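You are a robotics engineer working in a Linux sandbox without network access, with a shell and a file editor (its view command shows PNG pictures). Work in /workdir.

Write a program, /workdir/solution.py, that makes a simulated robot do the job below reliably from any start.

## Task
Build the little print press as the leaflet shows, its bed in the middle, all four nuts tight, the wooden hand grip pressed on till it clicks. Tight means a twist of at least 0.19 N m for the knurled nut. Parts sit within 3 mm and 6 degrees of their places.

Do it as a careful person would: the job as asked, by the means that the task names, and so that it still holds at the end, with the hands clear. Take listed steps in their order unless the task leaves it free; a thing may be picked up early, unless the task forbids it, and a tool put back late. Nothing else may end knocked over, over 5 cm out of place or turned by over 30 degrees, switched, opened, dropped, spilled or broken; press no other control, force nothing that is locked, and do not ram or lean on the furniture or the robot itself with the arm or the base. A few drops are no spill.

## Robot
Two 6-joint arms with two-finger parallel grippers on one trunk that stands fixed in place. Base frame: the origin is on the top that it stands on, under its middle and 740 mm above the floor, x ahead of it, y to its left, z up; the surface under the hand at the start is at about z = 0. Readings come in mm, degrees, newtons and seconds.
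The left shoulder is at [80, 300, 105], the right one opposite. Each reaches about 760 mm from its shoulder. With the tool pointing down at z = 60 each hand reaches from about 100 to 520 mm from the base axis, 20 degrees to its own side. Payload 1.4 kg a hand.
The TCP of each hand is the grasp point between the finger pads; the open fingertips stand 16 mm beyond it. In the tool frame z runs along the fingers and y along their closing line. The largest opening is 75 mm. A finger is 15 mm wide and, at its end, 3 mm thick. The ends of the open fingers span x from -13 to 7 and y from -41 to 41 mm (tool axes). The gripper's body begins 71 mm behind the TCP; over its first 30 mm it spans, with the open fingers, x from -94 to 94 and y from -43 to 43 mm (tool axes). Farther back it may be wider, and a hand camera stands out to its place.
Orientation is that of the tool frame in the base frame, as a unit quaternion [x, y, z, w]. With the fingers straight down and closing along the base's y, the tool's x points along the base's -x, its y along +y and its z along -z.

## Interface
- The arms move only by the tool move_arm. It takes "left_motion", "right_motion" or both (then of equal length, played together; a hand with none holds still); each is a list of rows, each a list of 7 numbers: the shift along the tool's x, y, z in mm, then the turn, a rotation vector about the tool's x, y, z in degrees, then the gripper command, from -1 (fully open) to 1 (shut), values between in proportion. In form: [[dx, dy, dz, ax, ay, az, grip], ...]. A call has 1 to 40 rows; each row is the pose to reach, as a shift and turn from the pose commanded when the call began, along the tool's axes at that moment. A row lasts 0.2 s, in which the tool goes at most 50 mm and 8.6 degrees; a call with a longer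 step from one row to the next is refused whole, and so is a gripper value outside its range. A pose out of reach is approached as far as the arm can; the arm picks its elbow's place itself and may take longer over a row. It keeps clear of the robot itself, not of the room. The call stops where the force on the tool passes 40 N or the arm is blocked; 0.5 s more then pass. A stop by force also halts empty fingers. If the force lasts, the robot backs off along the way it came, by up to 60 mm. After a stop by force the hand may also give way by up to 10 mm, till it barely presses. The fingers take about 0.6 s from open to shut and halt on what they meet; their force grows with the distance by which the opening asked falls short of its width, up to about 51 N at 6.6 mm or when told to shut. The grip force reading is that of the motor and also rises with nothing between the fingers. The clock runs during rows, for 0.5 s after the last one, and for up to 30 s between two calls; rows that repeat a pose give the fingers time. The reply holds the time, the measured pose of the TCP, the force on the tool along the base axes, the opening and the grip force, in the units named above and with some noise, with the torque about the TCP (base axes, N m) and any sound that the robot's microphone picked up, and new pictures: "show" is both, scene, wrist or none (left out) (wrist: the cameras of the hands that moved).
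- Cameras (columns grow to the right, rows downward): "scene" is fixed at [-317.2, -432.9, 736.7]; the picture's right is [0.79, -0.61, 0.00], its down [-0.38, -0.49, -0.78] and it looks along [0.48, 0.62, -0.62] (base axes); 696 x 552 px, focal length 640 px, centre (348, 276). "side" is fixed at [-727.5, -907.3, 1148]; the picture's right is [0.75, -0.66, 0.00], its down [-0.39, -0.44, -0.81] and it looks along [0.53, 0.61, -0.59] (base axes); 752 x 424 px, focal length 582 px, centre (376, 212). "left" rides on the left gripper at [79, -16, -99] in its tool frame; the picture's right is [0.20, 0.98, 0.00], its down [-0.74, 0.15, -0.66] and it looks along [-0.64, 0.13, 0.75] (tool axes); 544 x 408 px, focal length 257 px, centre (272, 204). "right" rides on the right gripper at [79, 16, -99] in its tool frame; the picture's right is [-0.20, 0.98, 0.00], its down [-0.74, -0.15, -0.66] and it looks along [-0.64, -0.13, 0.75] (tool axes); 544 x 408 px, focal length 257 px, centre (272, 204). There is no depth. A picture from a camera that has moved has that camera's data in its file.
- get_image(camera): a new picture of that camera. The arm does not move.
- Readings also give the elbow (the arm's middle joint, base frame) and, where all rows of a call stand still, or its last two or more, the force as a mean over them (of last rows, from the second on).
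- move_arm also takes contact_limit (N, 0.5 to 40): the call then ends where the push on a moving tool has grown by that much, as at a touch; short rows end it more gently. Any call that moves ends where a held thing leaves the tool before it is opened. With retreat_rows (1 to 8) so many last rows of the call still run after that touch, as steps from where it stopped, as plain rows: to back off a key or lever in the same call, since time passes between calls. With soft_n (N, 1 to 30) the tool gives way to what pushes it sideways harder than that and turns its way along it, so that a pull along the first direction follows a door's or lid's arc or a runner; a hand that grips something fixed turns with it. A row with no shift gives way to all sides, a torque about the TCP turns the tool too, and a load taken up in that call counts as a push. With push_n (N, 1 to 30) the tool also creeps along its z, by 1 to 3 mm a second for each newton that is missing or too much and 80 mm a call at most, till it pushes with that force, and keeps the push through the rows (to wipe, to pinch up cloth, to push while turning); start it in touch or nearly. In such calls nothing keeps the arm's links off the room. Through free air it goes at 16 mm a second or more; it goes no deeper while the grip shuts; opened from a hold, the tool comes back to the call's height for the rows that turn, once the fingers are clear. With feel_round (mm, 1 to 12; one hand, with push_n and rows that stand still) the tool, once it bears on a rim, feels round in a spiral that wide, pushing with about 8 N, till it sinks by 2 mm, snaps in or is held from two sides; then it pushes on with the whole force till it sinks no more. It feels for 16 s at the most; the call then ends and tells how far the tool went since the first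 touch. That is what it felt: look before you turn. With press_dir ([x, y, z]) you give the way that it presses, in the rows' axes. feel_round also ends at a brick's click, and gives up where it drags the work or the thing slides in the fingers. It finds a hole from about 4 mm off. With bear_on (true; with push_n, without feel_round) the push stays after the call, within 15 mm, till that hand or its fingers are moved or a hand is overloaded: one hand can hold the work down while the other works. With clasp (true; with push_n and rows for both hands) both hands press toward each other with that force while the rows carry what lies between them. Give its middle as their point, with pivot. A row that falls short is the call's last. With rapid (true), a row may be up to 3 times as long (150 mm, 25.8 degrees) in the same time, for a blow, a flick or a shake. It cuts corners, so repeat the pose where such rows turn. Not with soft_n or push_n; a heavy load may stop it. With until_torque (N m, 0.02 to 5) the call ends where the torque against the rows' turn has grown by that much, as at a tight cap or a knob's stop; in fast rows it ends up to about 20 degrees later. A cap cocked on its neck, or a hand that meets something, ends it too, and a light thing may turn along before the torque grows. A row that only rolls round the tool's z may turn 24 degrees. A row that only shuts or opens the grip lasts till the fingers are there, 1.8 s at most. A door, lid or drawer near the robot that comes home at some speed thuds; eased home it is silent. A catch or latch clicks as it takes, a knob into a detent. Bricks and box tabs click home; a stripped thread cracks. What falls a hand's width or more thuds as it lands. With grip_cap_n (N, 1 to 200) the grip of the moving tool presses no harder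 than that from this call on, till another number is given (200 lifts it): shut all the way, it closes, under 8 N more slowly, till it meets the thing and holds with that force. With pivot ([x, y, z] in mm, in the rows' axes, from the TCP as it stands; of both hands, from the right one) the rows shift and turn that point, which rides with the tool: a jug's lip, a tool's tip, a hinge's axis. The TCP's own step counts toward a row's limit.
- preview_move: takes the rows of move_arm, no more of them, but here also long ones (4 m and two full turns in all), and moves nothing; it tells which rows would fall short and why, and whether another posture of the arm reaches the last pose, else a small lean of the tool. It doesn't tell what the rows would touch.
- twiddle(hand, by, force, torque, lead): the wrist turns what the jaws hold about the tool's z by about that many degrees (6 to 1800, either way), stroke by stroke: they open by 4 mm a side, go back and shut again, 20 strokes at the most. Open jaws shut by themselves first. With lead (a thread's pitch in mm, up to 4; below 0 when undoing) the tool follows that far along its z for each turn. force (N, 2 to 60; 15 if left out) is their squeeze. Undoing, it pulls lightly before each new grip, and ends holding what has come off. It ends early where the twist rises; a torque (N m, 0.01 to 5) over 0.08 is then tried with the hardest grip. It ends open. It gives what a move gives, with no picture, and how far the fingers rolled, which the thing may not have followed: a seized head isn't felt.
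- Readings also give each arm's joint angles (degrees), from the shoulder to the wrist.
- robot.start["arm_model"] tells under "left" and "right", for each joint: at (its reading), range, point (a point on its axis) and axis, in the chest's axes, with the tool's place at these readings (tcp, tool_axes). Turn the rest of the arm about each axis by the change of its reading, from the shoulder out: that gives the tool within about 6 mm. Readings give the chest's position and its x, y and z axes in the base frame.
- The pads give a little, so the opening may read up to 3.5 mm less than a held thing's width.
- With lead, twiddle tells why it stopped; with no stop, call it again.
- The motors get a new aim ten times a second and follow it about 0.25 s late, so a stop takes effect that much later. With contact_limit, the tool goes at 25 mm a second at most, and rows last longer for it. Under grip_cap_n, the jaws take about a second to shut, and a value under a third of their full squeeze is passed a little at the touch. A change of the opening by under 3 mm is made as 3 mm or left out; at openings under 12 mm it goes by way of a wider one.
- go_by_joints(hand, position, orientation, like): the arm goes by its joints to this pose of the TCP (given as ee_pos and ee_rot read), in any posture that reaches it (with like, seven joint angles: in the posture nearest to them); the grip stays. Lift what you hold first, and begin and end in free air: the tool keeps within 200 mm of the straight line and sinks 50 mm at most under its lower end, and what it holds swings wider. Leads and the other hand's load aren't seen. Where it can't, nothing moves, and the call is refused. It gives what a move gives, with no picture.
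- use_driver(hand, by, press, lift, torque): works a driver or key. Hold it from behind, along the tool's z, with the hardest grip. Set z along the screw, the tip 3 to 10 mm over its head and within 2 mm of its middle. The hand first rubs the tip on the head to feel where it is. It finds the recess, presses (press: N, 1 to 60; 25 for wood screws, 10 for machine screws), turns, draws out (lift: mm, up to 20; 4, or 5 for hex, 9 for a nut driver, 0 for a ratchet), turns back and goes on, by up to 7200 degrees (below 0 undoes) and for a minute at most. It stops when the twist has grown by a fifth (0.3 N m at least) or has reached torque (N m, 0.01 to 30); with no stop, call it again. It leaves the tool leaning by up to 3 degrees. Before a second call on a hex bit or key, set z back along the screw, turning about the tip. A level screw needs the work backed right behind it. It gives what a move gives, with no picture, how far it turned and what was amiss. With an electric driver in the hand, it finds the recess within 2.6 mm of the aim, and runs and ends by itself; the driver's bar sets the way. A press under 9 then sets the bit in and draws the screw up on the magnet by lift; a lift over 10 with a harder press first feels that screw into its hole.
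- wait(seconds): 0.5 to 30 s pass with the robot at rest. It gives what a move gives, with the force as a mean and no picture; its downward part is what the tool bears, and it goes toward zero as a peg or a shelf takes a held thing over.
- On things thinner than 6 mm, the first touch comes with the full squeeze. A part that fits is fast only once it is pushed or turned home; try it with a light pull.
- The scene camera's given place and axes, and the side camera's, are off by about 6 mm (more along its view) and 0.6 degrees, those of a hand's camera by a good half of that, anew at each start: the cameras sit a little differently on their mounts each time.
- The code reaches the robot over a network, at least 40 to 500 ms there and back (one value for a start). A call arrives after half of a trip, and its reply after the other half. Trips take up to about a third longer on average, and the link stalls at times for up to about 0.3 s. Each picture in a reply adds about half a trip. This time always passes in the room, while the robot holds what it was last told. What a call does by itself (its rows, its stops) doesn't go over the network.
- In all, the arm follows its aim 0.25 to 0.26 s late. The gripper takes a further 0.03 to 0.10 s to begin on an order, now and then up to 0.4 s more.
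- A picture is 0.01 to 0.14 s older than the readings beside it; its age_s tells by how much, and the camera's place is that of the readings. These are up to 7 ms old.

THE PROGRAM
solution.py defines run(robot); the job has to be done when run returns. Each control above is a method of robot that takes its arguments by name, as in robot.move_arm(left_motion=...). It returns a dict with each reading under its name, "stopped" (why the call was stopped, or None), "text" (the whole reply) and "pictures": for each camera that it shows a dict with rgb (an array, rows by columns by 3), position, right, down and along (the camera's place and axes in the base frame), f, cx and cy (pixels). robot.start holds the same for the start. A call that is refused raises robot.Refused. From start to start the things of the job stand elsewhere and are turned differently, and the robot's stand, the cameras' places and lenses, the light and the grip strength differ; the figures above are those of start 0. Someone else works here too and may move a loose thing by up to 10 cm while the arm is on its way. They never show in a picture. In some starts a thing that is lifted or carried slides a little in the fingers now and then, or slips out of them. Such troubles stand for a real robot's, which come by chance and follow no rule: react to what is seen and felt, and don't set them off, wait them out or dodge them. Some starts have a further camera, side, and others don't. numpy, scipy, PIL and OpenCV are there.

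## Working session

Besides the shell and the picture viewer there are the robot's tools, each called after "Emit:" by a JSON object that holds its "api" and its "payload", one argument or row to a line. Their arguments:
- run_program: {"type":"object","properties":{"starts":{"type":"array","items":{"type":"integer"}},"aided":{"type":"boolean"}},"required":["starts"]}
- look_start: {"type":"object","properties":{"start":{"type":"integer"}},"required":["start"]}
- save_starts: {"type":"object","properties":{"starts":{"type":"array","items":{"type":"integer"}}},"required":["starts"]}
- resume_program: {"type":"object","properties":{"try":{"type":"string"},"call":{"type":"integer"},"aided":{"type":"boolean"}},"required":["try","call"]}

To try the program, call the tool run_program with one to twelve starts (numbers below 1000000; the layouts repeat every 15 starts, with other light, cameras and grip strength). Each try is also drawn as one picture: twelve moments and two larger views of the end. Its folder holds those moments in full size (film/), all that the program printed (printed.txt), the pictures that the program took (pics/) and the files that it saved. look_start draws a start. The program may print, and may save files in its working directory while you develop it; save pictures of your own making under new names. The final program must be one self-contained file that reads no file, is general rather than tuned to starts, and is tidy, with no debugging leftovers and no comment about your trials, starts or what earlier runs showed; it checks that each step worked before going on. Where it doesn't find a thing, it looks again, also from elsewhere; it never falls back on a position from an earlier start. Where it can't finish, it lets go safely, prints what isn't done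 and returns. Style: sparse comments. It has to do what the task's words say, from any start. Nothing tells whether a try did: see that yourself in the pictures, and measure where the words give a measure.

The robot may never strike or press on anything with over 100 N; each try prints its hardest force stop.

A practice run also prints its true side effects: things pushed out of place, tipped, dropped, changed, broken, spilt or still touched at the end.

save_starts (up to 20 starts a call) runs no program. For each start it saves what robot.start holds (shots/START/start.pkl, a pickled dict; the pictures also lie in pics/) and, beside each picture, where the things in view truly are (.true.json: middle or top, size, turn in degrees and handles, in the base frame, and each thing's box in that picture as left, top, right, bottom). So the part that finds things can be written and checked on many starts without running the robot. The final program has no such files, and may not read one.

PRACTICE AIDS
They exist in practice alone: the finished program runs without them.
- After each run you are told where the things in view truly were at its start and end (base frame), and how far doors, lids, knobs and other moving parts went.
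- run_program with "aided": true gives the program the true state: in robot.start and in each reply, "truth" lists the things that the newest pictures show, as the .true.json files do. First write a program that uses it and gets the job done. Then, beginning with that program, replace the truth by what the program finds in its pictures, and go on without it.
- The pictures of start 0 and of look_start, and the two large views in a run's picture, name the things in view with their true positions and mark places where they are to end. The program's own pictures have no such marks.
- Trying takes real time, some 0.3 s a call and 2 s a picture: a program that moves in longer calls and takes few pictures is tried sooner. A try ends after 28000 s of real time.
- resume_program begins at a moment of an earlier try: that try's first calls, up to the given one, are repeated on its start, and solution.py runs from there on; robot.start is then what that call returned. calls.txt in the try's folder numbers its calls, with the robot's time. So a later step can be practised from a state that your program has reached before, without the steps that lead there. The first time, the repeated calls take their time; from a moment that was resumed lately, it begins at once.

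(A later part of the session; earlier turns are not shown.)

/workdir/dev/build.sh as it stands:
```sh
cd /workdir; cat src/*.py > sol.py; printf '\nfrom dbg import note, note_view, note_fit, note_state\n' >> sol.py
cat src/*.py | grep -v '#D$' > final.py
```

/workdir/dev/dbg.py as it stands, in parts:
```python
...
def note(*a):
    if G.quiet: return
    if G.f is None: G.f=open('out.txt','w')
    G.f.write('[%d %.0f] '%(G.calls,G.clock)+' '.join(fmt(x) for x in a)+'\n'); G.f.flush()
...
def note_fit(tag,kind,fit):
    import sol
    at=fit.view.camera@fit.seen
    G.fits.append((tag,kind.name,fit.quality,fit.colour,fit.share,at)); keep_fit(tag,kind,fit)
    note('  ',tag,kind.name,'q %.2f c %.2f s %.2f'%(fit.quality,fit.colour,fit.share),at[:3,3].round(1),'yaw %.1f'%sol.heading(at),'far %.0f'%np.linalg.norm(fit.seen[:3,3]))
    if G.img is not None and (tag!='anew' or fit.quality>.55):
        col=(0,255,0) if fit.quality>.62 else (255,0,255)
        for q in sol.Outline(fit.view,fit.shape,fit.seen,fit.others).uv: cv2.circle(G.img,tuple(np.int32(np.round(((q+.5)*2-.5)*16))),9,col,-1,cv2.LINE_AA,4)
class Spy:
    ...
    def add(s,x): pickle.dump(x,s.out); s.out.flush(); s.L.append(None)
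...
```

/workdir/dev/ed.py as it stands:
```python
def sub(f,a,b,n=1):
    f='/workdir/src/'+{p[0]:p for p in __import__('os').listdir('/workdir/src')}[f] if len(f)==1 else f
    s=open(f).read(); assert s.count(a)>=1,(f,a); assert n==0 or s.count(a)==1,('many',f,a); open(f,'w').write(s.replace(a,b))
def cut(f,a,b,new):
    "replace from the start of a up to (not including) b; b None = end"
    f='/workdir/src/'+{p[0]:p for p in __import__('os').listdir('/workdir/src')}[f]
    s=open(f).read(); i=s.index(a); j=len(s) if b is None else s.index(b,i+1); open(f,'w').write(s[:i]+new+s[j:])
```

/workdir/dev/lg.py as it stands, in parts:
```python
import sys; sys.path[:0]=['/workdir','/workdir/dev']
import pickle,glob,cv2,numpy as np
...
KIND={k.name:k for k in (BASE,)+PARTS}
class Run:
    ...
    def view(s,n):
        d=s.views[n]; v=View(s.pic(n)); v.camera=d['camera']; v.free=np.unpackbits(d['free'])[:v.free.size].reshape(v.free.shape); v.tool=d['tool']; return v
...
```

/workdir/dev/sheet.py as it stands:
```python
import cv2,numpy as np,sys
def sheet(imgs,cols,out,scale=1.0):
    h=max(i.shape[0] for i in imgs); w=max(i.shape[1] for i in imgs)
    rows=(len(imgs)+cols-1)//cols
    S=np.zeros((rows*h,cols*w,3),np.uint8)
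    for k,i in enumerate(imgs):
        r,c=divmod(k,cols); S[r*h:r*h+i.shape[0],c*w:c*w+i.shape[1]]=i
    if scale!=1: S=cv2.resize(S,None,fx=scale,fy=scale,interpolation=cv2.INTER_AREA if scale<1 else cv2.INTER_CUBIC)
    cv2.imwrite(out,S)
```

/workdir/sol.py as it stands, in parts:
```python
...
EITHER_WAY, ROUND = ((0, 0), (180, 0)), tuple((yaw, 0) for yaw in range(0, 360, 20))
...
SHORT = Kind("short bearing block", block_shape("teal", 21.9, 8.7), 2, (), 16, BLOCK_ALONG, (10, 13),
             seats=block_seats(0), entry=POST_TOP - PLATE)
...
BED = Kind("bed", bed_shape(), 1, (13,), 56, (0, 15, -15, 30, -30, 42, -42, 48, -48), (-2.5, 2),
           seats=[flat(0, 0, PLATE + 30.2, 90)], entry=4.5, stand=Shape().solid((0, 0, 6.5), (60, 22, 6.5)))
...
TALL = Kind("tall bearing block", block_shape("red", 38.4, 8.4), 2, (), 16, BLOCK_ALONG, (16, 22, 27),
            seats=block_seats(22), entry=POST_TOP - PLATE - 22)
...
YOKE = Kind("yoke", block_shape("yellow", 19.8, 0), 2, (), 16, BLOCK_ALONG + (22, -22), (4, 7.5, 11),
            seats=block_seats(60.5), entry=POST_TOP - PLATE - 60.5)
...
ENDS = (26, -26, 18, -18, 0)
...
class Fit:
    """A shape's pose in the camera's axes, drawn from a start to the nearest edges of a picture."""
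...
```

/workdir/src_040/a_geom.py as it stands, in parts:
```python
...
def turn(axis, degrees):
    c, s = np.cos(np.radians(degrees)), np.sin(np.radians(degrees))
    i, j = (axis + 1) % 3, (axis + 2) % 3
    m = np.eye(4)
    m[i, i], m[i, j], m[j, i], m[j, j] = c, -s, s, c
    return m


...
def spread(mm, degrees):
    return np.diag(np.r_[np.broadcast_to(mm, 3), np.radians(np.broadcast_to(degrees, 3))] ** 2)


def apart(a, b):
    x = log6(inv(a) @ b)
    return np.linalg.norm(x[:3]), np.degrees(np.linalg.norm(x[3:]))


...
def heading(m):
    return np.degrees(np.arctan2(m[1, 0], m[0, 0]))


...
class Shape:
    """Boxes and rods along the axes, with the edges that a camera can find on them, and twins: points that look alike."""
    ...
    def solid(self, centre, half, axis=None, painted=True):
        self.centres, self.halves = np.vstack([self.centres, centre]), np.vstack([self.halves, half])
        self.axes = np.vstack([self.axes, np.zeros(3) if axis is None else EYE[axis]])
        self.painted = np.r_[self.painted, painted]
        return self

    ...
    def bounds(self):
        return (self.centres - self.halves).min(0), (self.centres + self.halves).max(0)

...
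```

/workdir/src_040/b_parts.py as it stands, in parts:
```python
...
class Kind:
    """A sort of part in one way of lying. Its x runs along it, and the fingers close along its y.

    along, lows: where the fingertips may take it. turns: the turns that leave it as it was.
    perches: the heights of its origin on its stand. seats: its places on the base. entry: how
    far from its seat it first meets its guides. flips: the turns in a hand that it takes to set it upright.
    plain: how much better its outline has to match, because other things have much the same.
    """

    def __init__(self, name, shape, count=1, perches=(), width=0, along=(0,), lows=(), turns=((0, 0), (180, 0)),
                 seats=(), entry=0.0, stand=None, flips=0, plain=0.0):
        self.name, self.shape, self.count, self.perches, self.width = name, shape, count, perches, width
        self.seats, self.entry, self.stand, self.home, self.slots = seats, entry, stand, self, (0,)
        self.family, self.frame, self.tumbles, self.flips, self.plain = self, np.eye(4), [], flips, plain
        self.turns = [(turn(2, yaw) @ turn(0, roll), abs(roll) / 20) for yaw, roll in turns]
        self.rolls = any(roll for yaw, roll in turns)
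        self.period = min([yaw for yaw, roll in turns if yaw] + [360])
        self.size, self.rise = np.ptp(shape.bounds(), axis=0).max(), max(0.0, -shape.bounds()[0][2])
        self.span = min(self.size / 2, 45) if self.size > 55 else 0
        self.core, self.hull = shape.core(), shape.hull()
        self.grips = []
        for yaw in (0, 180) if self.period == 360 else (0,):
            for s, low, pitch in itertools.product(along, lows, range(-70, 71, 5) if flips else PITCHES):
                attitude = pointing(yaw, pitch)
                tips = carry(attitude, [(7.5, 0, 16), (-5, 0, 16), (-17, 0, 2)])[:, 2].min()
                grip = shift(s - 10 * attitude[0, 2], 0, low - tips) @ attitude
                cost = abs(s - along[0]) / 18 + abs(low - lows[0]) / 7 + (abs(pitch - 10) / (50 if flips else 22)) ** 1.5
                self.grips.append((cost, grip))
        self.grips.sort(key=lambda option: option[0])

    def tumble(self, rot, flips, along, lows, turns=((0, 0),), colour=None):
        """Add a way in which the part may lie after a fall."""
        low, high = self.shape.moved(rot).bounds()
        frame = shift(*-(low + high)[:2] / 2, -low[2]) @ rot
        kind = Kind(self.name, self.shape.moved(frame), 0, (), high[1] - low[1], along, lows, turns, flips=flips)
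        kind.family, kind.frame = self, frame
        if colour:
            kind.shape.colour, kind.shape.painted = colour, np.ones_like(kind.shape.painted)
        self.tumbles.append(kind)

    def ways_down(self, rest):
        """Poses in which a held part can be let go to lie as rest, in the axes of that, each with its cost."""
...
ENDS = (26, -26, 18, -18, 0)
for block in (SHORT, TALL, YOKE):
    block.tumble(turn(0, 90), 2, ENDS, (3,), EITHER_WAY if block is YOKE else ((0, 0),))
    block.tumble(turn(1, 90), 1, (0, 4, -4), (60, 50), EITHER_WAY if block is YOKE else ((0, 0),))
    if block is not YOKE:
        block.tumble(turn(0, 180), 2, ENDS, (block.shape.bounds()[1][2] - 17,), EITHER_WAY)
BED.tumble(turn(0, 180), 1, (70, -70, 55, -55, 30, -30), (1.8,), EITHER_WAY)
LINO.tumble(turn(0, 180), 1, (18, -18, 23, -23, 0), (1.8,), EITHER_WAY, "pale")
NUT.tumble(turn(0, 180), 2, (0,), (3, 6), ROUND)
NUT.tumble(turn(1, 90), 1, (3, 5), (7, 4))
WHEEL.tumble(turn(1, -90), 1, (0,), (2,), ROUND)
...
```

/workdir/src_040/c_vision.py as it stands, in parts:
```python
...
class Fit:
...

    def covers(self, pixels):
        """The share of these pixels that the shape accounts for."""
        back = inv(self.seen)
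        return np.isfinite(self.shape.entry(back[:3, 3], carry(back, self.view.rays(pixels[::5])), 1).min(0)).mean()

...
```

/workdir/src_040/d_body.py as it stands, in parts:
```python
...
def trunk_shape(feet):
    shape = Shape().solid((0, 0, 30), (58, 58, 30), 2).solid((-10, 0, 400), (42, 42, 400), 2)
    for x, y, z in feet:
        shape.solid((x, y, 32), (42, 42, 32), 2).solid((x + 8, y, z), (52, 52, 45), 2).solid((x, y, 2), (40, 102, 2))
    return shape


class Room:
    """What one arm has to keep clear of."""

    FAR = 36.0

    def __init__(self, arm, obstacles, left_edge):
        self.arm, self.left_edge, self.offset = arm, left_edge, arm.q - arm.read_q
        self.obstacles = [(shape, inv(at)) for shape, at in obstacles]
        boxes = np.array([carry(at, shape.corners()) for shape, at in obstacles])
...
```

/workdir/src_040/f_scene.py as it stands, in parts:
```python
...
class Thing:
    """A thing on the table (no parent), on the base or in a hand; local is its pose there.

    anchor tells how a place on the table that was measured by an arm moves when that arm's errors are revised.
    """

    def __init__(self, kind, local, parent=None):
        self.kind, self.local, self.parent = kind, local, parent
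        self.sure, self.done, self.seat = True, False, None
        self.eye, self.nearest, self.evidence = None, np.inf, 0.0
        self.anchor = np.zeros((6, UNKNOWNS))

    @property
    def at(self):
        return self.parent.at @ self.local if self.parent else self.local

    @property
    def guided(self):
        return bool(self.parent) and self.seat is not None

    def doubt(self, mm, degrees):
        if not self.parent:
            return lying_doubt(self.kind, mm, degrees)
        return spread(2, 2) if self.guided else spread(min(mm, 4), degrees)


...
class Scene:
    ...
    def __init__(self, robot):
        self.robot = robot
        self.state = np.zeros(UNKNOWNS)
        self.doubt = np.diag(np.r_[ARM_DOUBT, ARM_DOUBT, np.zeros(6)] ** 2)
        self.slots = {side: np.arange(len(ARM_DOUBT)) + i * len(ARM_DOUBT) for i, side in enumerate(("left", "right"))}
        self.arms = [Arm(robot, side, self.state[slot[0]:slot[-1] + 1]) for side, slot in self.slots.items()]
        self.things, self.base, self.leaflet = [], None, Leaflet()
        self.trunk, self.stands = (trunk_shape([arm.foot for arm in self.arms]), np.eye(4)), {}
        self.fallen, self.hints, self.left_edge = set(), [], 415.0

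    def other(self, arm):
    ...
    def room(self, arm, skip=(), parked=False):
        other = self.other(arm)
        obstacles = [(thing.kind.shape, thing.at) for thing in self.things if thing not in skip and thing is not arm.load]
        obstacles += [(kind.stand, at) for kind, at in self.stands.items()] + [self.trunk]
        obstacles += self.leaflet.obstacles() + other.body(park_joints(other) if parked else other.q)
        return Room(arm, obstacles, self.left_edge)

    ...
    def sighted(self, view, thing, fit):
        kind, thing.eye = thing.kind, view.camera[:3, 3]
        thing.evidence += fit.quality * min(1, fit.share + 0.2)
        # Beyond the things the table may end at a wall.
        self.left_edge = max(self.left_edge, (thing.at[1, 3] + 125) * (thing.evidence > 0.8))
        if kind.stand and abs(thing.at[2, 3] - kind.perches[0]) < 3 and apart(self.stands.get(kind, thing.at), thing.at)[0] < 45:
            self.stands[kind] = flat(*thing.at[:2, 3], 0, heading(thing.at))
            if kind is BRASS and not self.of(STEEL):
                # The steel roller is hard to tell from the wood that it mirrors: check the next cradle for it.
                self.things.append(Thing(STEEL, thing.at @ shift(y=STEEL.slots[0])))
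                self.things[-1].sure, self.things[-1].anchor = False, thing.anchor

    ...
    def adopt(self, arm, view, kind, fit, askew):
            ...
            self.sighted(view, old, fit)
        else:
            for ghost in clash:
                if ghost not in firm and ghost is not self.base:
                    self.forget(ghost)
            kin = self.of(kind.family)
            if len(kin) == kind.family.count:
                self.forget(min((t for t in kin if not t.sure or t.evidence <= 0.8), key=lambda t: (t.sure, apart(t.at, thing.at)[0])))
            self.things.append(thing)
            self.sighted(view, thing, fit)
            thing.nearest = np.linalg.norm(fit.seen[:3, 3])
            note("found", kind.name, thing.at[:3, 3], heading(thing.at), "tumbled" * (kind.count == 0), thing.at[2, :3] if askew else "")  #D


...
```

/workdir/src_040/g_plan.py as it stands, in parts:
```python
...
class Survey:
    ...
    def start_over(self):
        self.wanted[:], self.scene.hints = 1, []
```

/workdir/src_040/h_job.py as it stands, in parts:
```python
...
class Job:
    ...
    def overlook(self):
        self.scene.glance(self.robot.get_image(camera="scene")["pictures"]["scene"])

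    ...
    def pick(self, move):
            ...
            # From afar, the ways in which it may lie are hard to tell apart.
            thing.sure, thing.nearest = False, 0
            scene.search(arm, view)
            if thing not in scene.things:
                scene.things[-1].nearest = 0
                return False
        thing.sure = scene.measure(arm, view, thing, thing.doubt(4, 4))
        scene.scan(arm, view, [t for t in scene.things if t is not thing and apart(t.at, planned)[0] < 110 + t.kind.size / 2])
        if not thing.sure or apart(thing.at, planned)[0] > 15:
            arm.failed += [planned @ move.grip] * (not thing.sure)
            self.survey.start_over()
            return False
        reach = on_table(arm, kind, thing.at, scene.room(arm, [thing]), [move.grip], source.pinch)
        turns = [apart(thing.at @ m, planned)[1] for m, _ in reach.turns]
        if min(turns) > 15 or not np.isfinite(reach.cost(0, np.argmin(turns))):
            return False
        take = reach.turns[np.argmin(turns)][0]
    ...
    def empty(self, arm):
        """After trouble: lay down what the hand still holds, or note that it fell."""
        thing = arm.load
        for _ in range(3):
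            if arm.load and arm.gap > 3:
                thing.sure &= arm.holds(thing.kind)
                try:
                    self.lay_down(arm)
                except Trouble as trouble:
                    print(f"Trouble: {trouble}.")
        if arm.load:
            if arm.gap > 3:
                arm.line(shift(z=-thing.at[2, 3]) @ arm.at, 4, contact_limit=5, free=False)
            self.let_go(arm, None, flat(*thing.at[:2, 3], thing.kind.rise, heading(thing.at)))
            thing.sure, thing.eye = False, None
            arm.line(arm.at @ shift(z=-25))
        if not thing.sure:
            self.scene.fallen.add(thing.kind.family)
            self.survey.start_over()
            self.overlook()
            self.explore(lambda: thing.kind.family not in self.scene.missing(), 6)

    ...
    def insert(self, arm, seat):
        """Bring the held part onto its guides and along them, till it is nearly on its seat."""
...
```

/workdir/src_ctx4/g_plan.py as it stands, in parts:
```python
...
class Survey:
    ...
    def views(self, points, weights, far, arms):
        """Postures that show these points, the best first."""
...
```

```bash
cd /workdir && cat > /tmp/e3.py <<'EOF'
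import sys; sys.path.insert(0,'/workdir/dev')
from ed import *
# feet
sub('d','''class Room:''','''def feet_shape(feet):
    """The room that the arms' feet take up for a hand, which is more than shows of them."""
    shape = Shape()
    for x, y, _ in feet:
        shape.solid((x, y, 38), (38, 105, 38), 1)
    return shape


class Room:''')
sub('f','''        self.trunk, self.stands = (trunk_shape([arm.foot for arm in self.arms]), np.eye(4)), {}
        self.fallen, self.hints, self.left_edge = set(), [], 415.0
''','''        self.trunk, self.feet = ((shape([arm.foot for arm in self.arms]), np.eye(4)) for shape in (trunk_shape, feet_shape))
        self.stands, self.hints, self.left_edge = {}, [], 415.0
        self.fallen, self.misses = set(), collections.Counter()
''')
sub('f',"self.stands.items()] + [self.trunk]","self.stands.items()] + [self.trunk, self.feet]")
# overturned rivals
sub('b','''        self.family, self.frame, self.tumbles, self.flips, self.plain = self, np.eye(4), [], flips, plain
''','''        self.family, self.frame, self.tumbles, self.flips, self.plain, self.rival = self, np.eye(4), [], flips, plain, None
''')
sub('b','''    plain: how much better its outline has to match, because other things have much the same.
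''','''    plain: how much better its outline has to match, because other things have much the same.
    rival: the way of lying that has the same outline when turned half round.
''')
sub('b','''        self.tumbles.append(kind)
''','''        self.tumbles.append(kind)
        return kind
''')
cut('b','for block in (SHORT, TALL, YOKE):','LINO.tumble','''for block in (SHORT, TALL, YOKE):
    on_side = block.tumble(turn(0, 90), 2, ENDS, (3,), EITHER_WAY if block is YOKE else ((0, 0),))
    on_end = block.tumble(turn(1, 90), 1, (0, 4, -4), (60, 50), EITHER_WAY if block is YOKE else ((0, 0),))
    if block is not YOKE:
        block.rival = block.tumble(turn(0, 180), 2, ENDS, (block.shape.bounds()[1][2] - 17,), EITHER_WAY)
        block.rival.rival, on_side.rival, on_end.rival = block, on_side, on_end
BED.rival = BED.tumble(turn(0, 180), 1, (70, -70, 55, -55, 30, -30), (1.8,), EITHER_WAY)
BED.rival.rival = BED
''')
sub('c','''    def covers(self''','''    def support(self):
        """How much the picture speaks for the shape: edges that are there count for it, others against it."""
        return self.outline.weights.sum() * (self.quality - 0.6)

    def covers(self''')
sub('f','''    anchor tells how a place on the table that was measured by an arm moves when that arm's errors are revised.
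''','''    anchor tells how a place on the table that was measured by an arm moves when that arm's errors are revised.
    lead tells by how much the pictures favour its way of lying over the rival one.
''')
sub('f','self.eye, self.nearest, self.evidence = None, np.inf, 0.0','self.eye, self.nearest, self.evidence, self.lead = None, np.inf, 0.0, np.inf')
sub('f','''        # Beyond the things the table may end at a wall.
''','''        if kind.rival and np.isfinite(thing.lead):
            guess = fit.seen @ turn(2, 180)
            thing.lead = 0.7 * thing.lead + fit.support() - Fit(view, kind.rival.shape, guess, spread(1, 1), fit.others, 0, guess).support()
            note("   lead", thing.lead, fit.support())  #D
            if thing.lead < 0:
                thing.kind, thing.local, thing.lead = kind.rival, thing.local @ turn(2, 180), -thing.lead
        # Beyond the things the table may end at a wall.
''')
sub('f','''            self.things.append(thing)
            self.sighted(view, thing, fit)
''','''            self.things.append(thing)
            thing.lead = 0.0 if kind.family in self.fallen else np.inf
            self.sighted(view, thing, fit)
''')
sub('h','''        if not thing.sure or apart(thing.at, planned)[0] > 15:''','''        if not thing.sure or thing.kind is not kind or apart(thing.at, planned)[0] > 15:''')
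sub('h','''            self.scene.fallen.add(thing.kind.family)
            self.survey.start_over()
            self.overlook()''','''            self.scene.fallen.add(thing.kind.family)
            thing.nearest = np.inf
            self.survey.start_over()
            self.overlook()''')
EOF
python /tmp/e3.py; sh dev/build.sh; cat > /tmp/t7.py <<'EOF'
import sys; sys.path[:0]=['/workdir','/workdir/dev']
from lg import *
R=Run(sys.argv[1])
kinds=[k for f in (SHORT,TALL) for k in [f]+f.tumbles]
done=set()
for n,tag,name,q,seen,cam,d in R.kept:
    if 'bearing' not in name or q<.74 or d['held'] or n<int(sys.argv[2]) or (n,name) in done: continue
    at=cam@seen
    if at[2,3]>8: continue
    v=R.view(n); fam=KIND[name]; fs=[]
    for k in [fam]+fam.tumbles:
        for yaw in (0,180) if k.period==360 else (0,):
            g=seen@turn(2,yaw); f=Fit(v,k.shape,g,spread(1,1),(),0,g); fs.append((f.quality,f.support(),k,yaw))
    b=max(fs,key=lambda x:x[0]); 
    if b[0]<.74: continue
    done.add((n,name))
    r=[x for x in fs if x[2] is b[2].rival and x is not b][0]
    tr=R.L[R.views[n]['call']][2].get('truth',[]); tr=[t for t in tr if t['name']==name and np.hypot(*(np.array(t['centre'][:2])-at[:2,3]))<25]
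    print(n,name[:5],'far %.0f'%np.linalg.norm(seen[:3,3]),'kind',([fam]+fam.tumbles).index(b[2]),'yaw %.0f'%heading(at@turn(2,b[3])),'q %.2f/%.2f'%(b[0],r[0]),'lead %.1f'%(b[1]-r[1]),[(t['yaw'],t['tilt']) for t in tr])
EOF
python /tmp/t7.py 041_start150 20 | head -90
```

```text
21 short far 224 kind 0 yaw -120 q 0.86/0.80 lead 4.6 [(148.0, 0)]
22 short far 191 kind 0 yaw -120 q 0.95/0.89 lead 5.3 [(148.0, 0)]
23 short far 271 kind 1 yaw -154 q 0.86/0.77 lead 6.3 [(93.0, 90)]
24 short far 176 kind 1 yaw -154 q 0.89/0.75 lead 8.8 [(93.0, 90)]
25 short far 176 kind 1 yaw -154 q 0.91/0.75 lead 9.1 [(93.0, 90)]
26 short far 161 kind 1 yaw -154 q 0.90/0.71 lead 10.3 [(93.0, 90)]
28 short far 211 kind 1 yaw 59 q 0.96/0.83 lead 8.6 [(-33.0, 90)]
29 short far 173 kind 1 yaw 59 q 0.84/0.69 lead 8.2 [(-33.0, 90)]
31 short far 226 kind 2 yaw -149 q 0.94/0.93 lead 4.4 [(118.0, 90)]
35 short far 221 kind 3 yaw 120 q 0.91/0.78 lead 3.7 [(28.0, 180)]
36 short far 184 kind 3 yaw 120 q 0.88/0.79 lead 2.5 [(28.0, 180)]
37 short far 149 kind 3 yaw 119 q 0.81/0.76 lead 1.2 [(28.0, 180)]
39 short far 235 kind 2 yaw 57 q 0.97/0.96 lead -3.8 [(146.0, 90)]
40 short far 265 kind 2 yaw 58 q 0.99/0.99 lead 1.1 [(146.0, 90)]
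41 short far 280 kind 2 yaw -122 q 0.89/0.80 lead 6.9 [(146.0, 90)]
45 short far 219 kind 3 yaw 93 q 0.97/0.82 lead 4.9 [(2.0, 180)]
46 short far 214 kind 3 yaw 93 q 0.98/0.83 lead 3.9 [(2.0, 180)]
47 short far 180 kind 3 yaw 93 q 0.99/0.83 lead 4.3 [(2.0, 180)]
48 tall  far 327 kind 0 yaw 8 q 0.93/0.83 lead 7.3 [(97.0, 0)]
53 short far 282 kind 1 yaw -93 q 0.76/0.72 lead 2.9 []
54 short far 234 kind 2 yaw -90 q 0.99/0.84 lead 3.8 [(-2.0, 90)]
57 short far 228 kind 3 yaw 90 q 0.92/0.81 lead 3.5 [(179.0, 180)]
58 short far 209 kind 3 yaw 90 q 0.99/0.83 lead 2.9 [(179.0, 180)]
59 short far 170 kind 3 yaw 90 q 0.98/0.81 lead 4.2 [(179.0, 180)]
61 short far 229 kind 2 yaw 90 q 0.89/0.88 lead -2.7 [(-2.0, 90)]
62 short far 233 kind 2 yaw -90 q 0.82/0.78 lead -0.3 [(-2.0, 90)]
65 short far 228 kind 3 yaw 90 q 0.93/0.81 lead 3.5 []
66 short far 209 kind 3 yaw 90 q 0.99/0.83 lead 3.2 []
67 short far 171 kind 3 yaw 90 q 1.00/0.80 lead 5.0 []
69 short far 233 kind 2 yaw 90 q 0.94/0.92 lead -2.6 [(-1.0, 90)]
70 short far 232 kind 2 yaw -89 q 0.97/0.83 lead 3.5 [(-1.0, 90)]
73 short far 232 kind 3 yaw 151 q 0.97/0.81 lead 5.4 [(-121.0, 180)]
74 short far 208 kind 3 yaw 151 q 0.98/0.82 lead 4.3 [(-121.0, 180)]
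75 short far 173 kind 3 yaw 151 q 0.99/0.82 lead 3.8 [(-121.0, 180)]
77 short far 229 kind 2 yaw 90 q 0.88/0.85 lead -1.9 [(-2.0, 90)]
78 short far 231 kind 2 yaw -90 q 0.80/0.79 lead -1.7 [(-2.0, 90)]
79 short far 188 kind 2 yaw -87 q 0.89/0.77 lead 3.4 [(-2.0, 90)]
81 short far 228 kind 3 yaw 90 q 0.93/0.82 lead 3.6 []
82 short far 214 kind 3 yaw 90 q 0.95/0.82 lead 3.0 []
83 short far 178 kind 3 yaw 90 q 0.98/0.82 lead 4.3 []
85 short far 260 kind 2 yaw 27 q 0.78/0.71 lead 2.1 [(116.0, 90)]
86 short far 255 kind 2 yaw -152 q 0.82/0.81 lead 1.8 [(116.0, 90)]
87 short far 218 kind 2 yaw 27 q 0.75/0.69 lead 2.2 [(116.0, 90)]
89 short far 216 kind 0 yaw 90 q 0.92/0.87 lead 4.5 [(-1.0, 0)]
90 short far 282 kind 0 yaw 116 q 0.95/0.85 lead 7.0 [(25.0, 0)]
91 short far 209 kind 3 yaw 116 q 0.97/0.95 lead -3.2 [(25.0, 0)]
92 short far 200 kind 0 yaw 116 q 0.89/0.79 lead 6.6 [(25.0, 0)]
93 short far 164 kind 3 yaw 115 q 0.78/0.78 lead -1.2 [(25.0, 0)]
96 short far 291 kind 1 yaw -8 q 0.83/0.76 lead 1.6 [(-97.0, 23)]
```

```bash
cd /workdir; ls; wc -l src/*; cat dev/build.sh; cat dev/wrapper.py
```

```text
__pycache__
dev
final.py
final_040.py
pics
runs
shots
sol.py
solution.py
src
src_025
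src_026
src_033
src_035
src_038
src_039
src_040
src_ctx4
start0
v
   222 src/a_geom.py
   194 src/b_parts.py
   291 src/c_vision.py
   239 src/d_body.py
   158 src/e_arm.py
   431 src/f_scene.py
   283 src/g_plan.py
   597 src/h_job.py
  2415 total
cd /workdir; cat src/*.py > sol.py; printf '\nfrom dbg import note, note_view, note_fit, note_state\n' >> sol.py
cat src/*.py | grep -v '#D$' > final.py
import sys; sys.path[:0]=['/workdir','/workdir/dev']
import traceback, dbg, seed, exp
from sol import *
def run(robot):
    p,*kinds=open('/workdir/dev/drops.txt').read().strip().split(',')
    spy=dbg.Dropper(robot,float(p),kinds) if float(p) else dbg.Spy(robot)
    try:
        if robot.start['clock']>1: exp.resumed(dbg.load_state(open('/workdir/dev/resume.txt').read().strip(),spy))
        else: exp.fresh(spy)
    except Exception:
        dbg.note(traceback.format_exc()); print(traceback.format_exc()[-100:])
    finally: spy.save()
```

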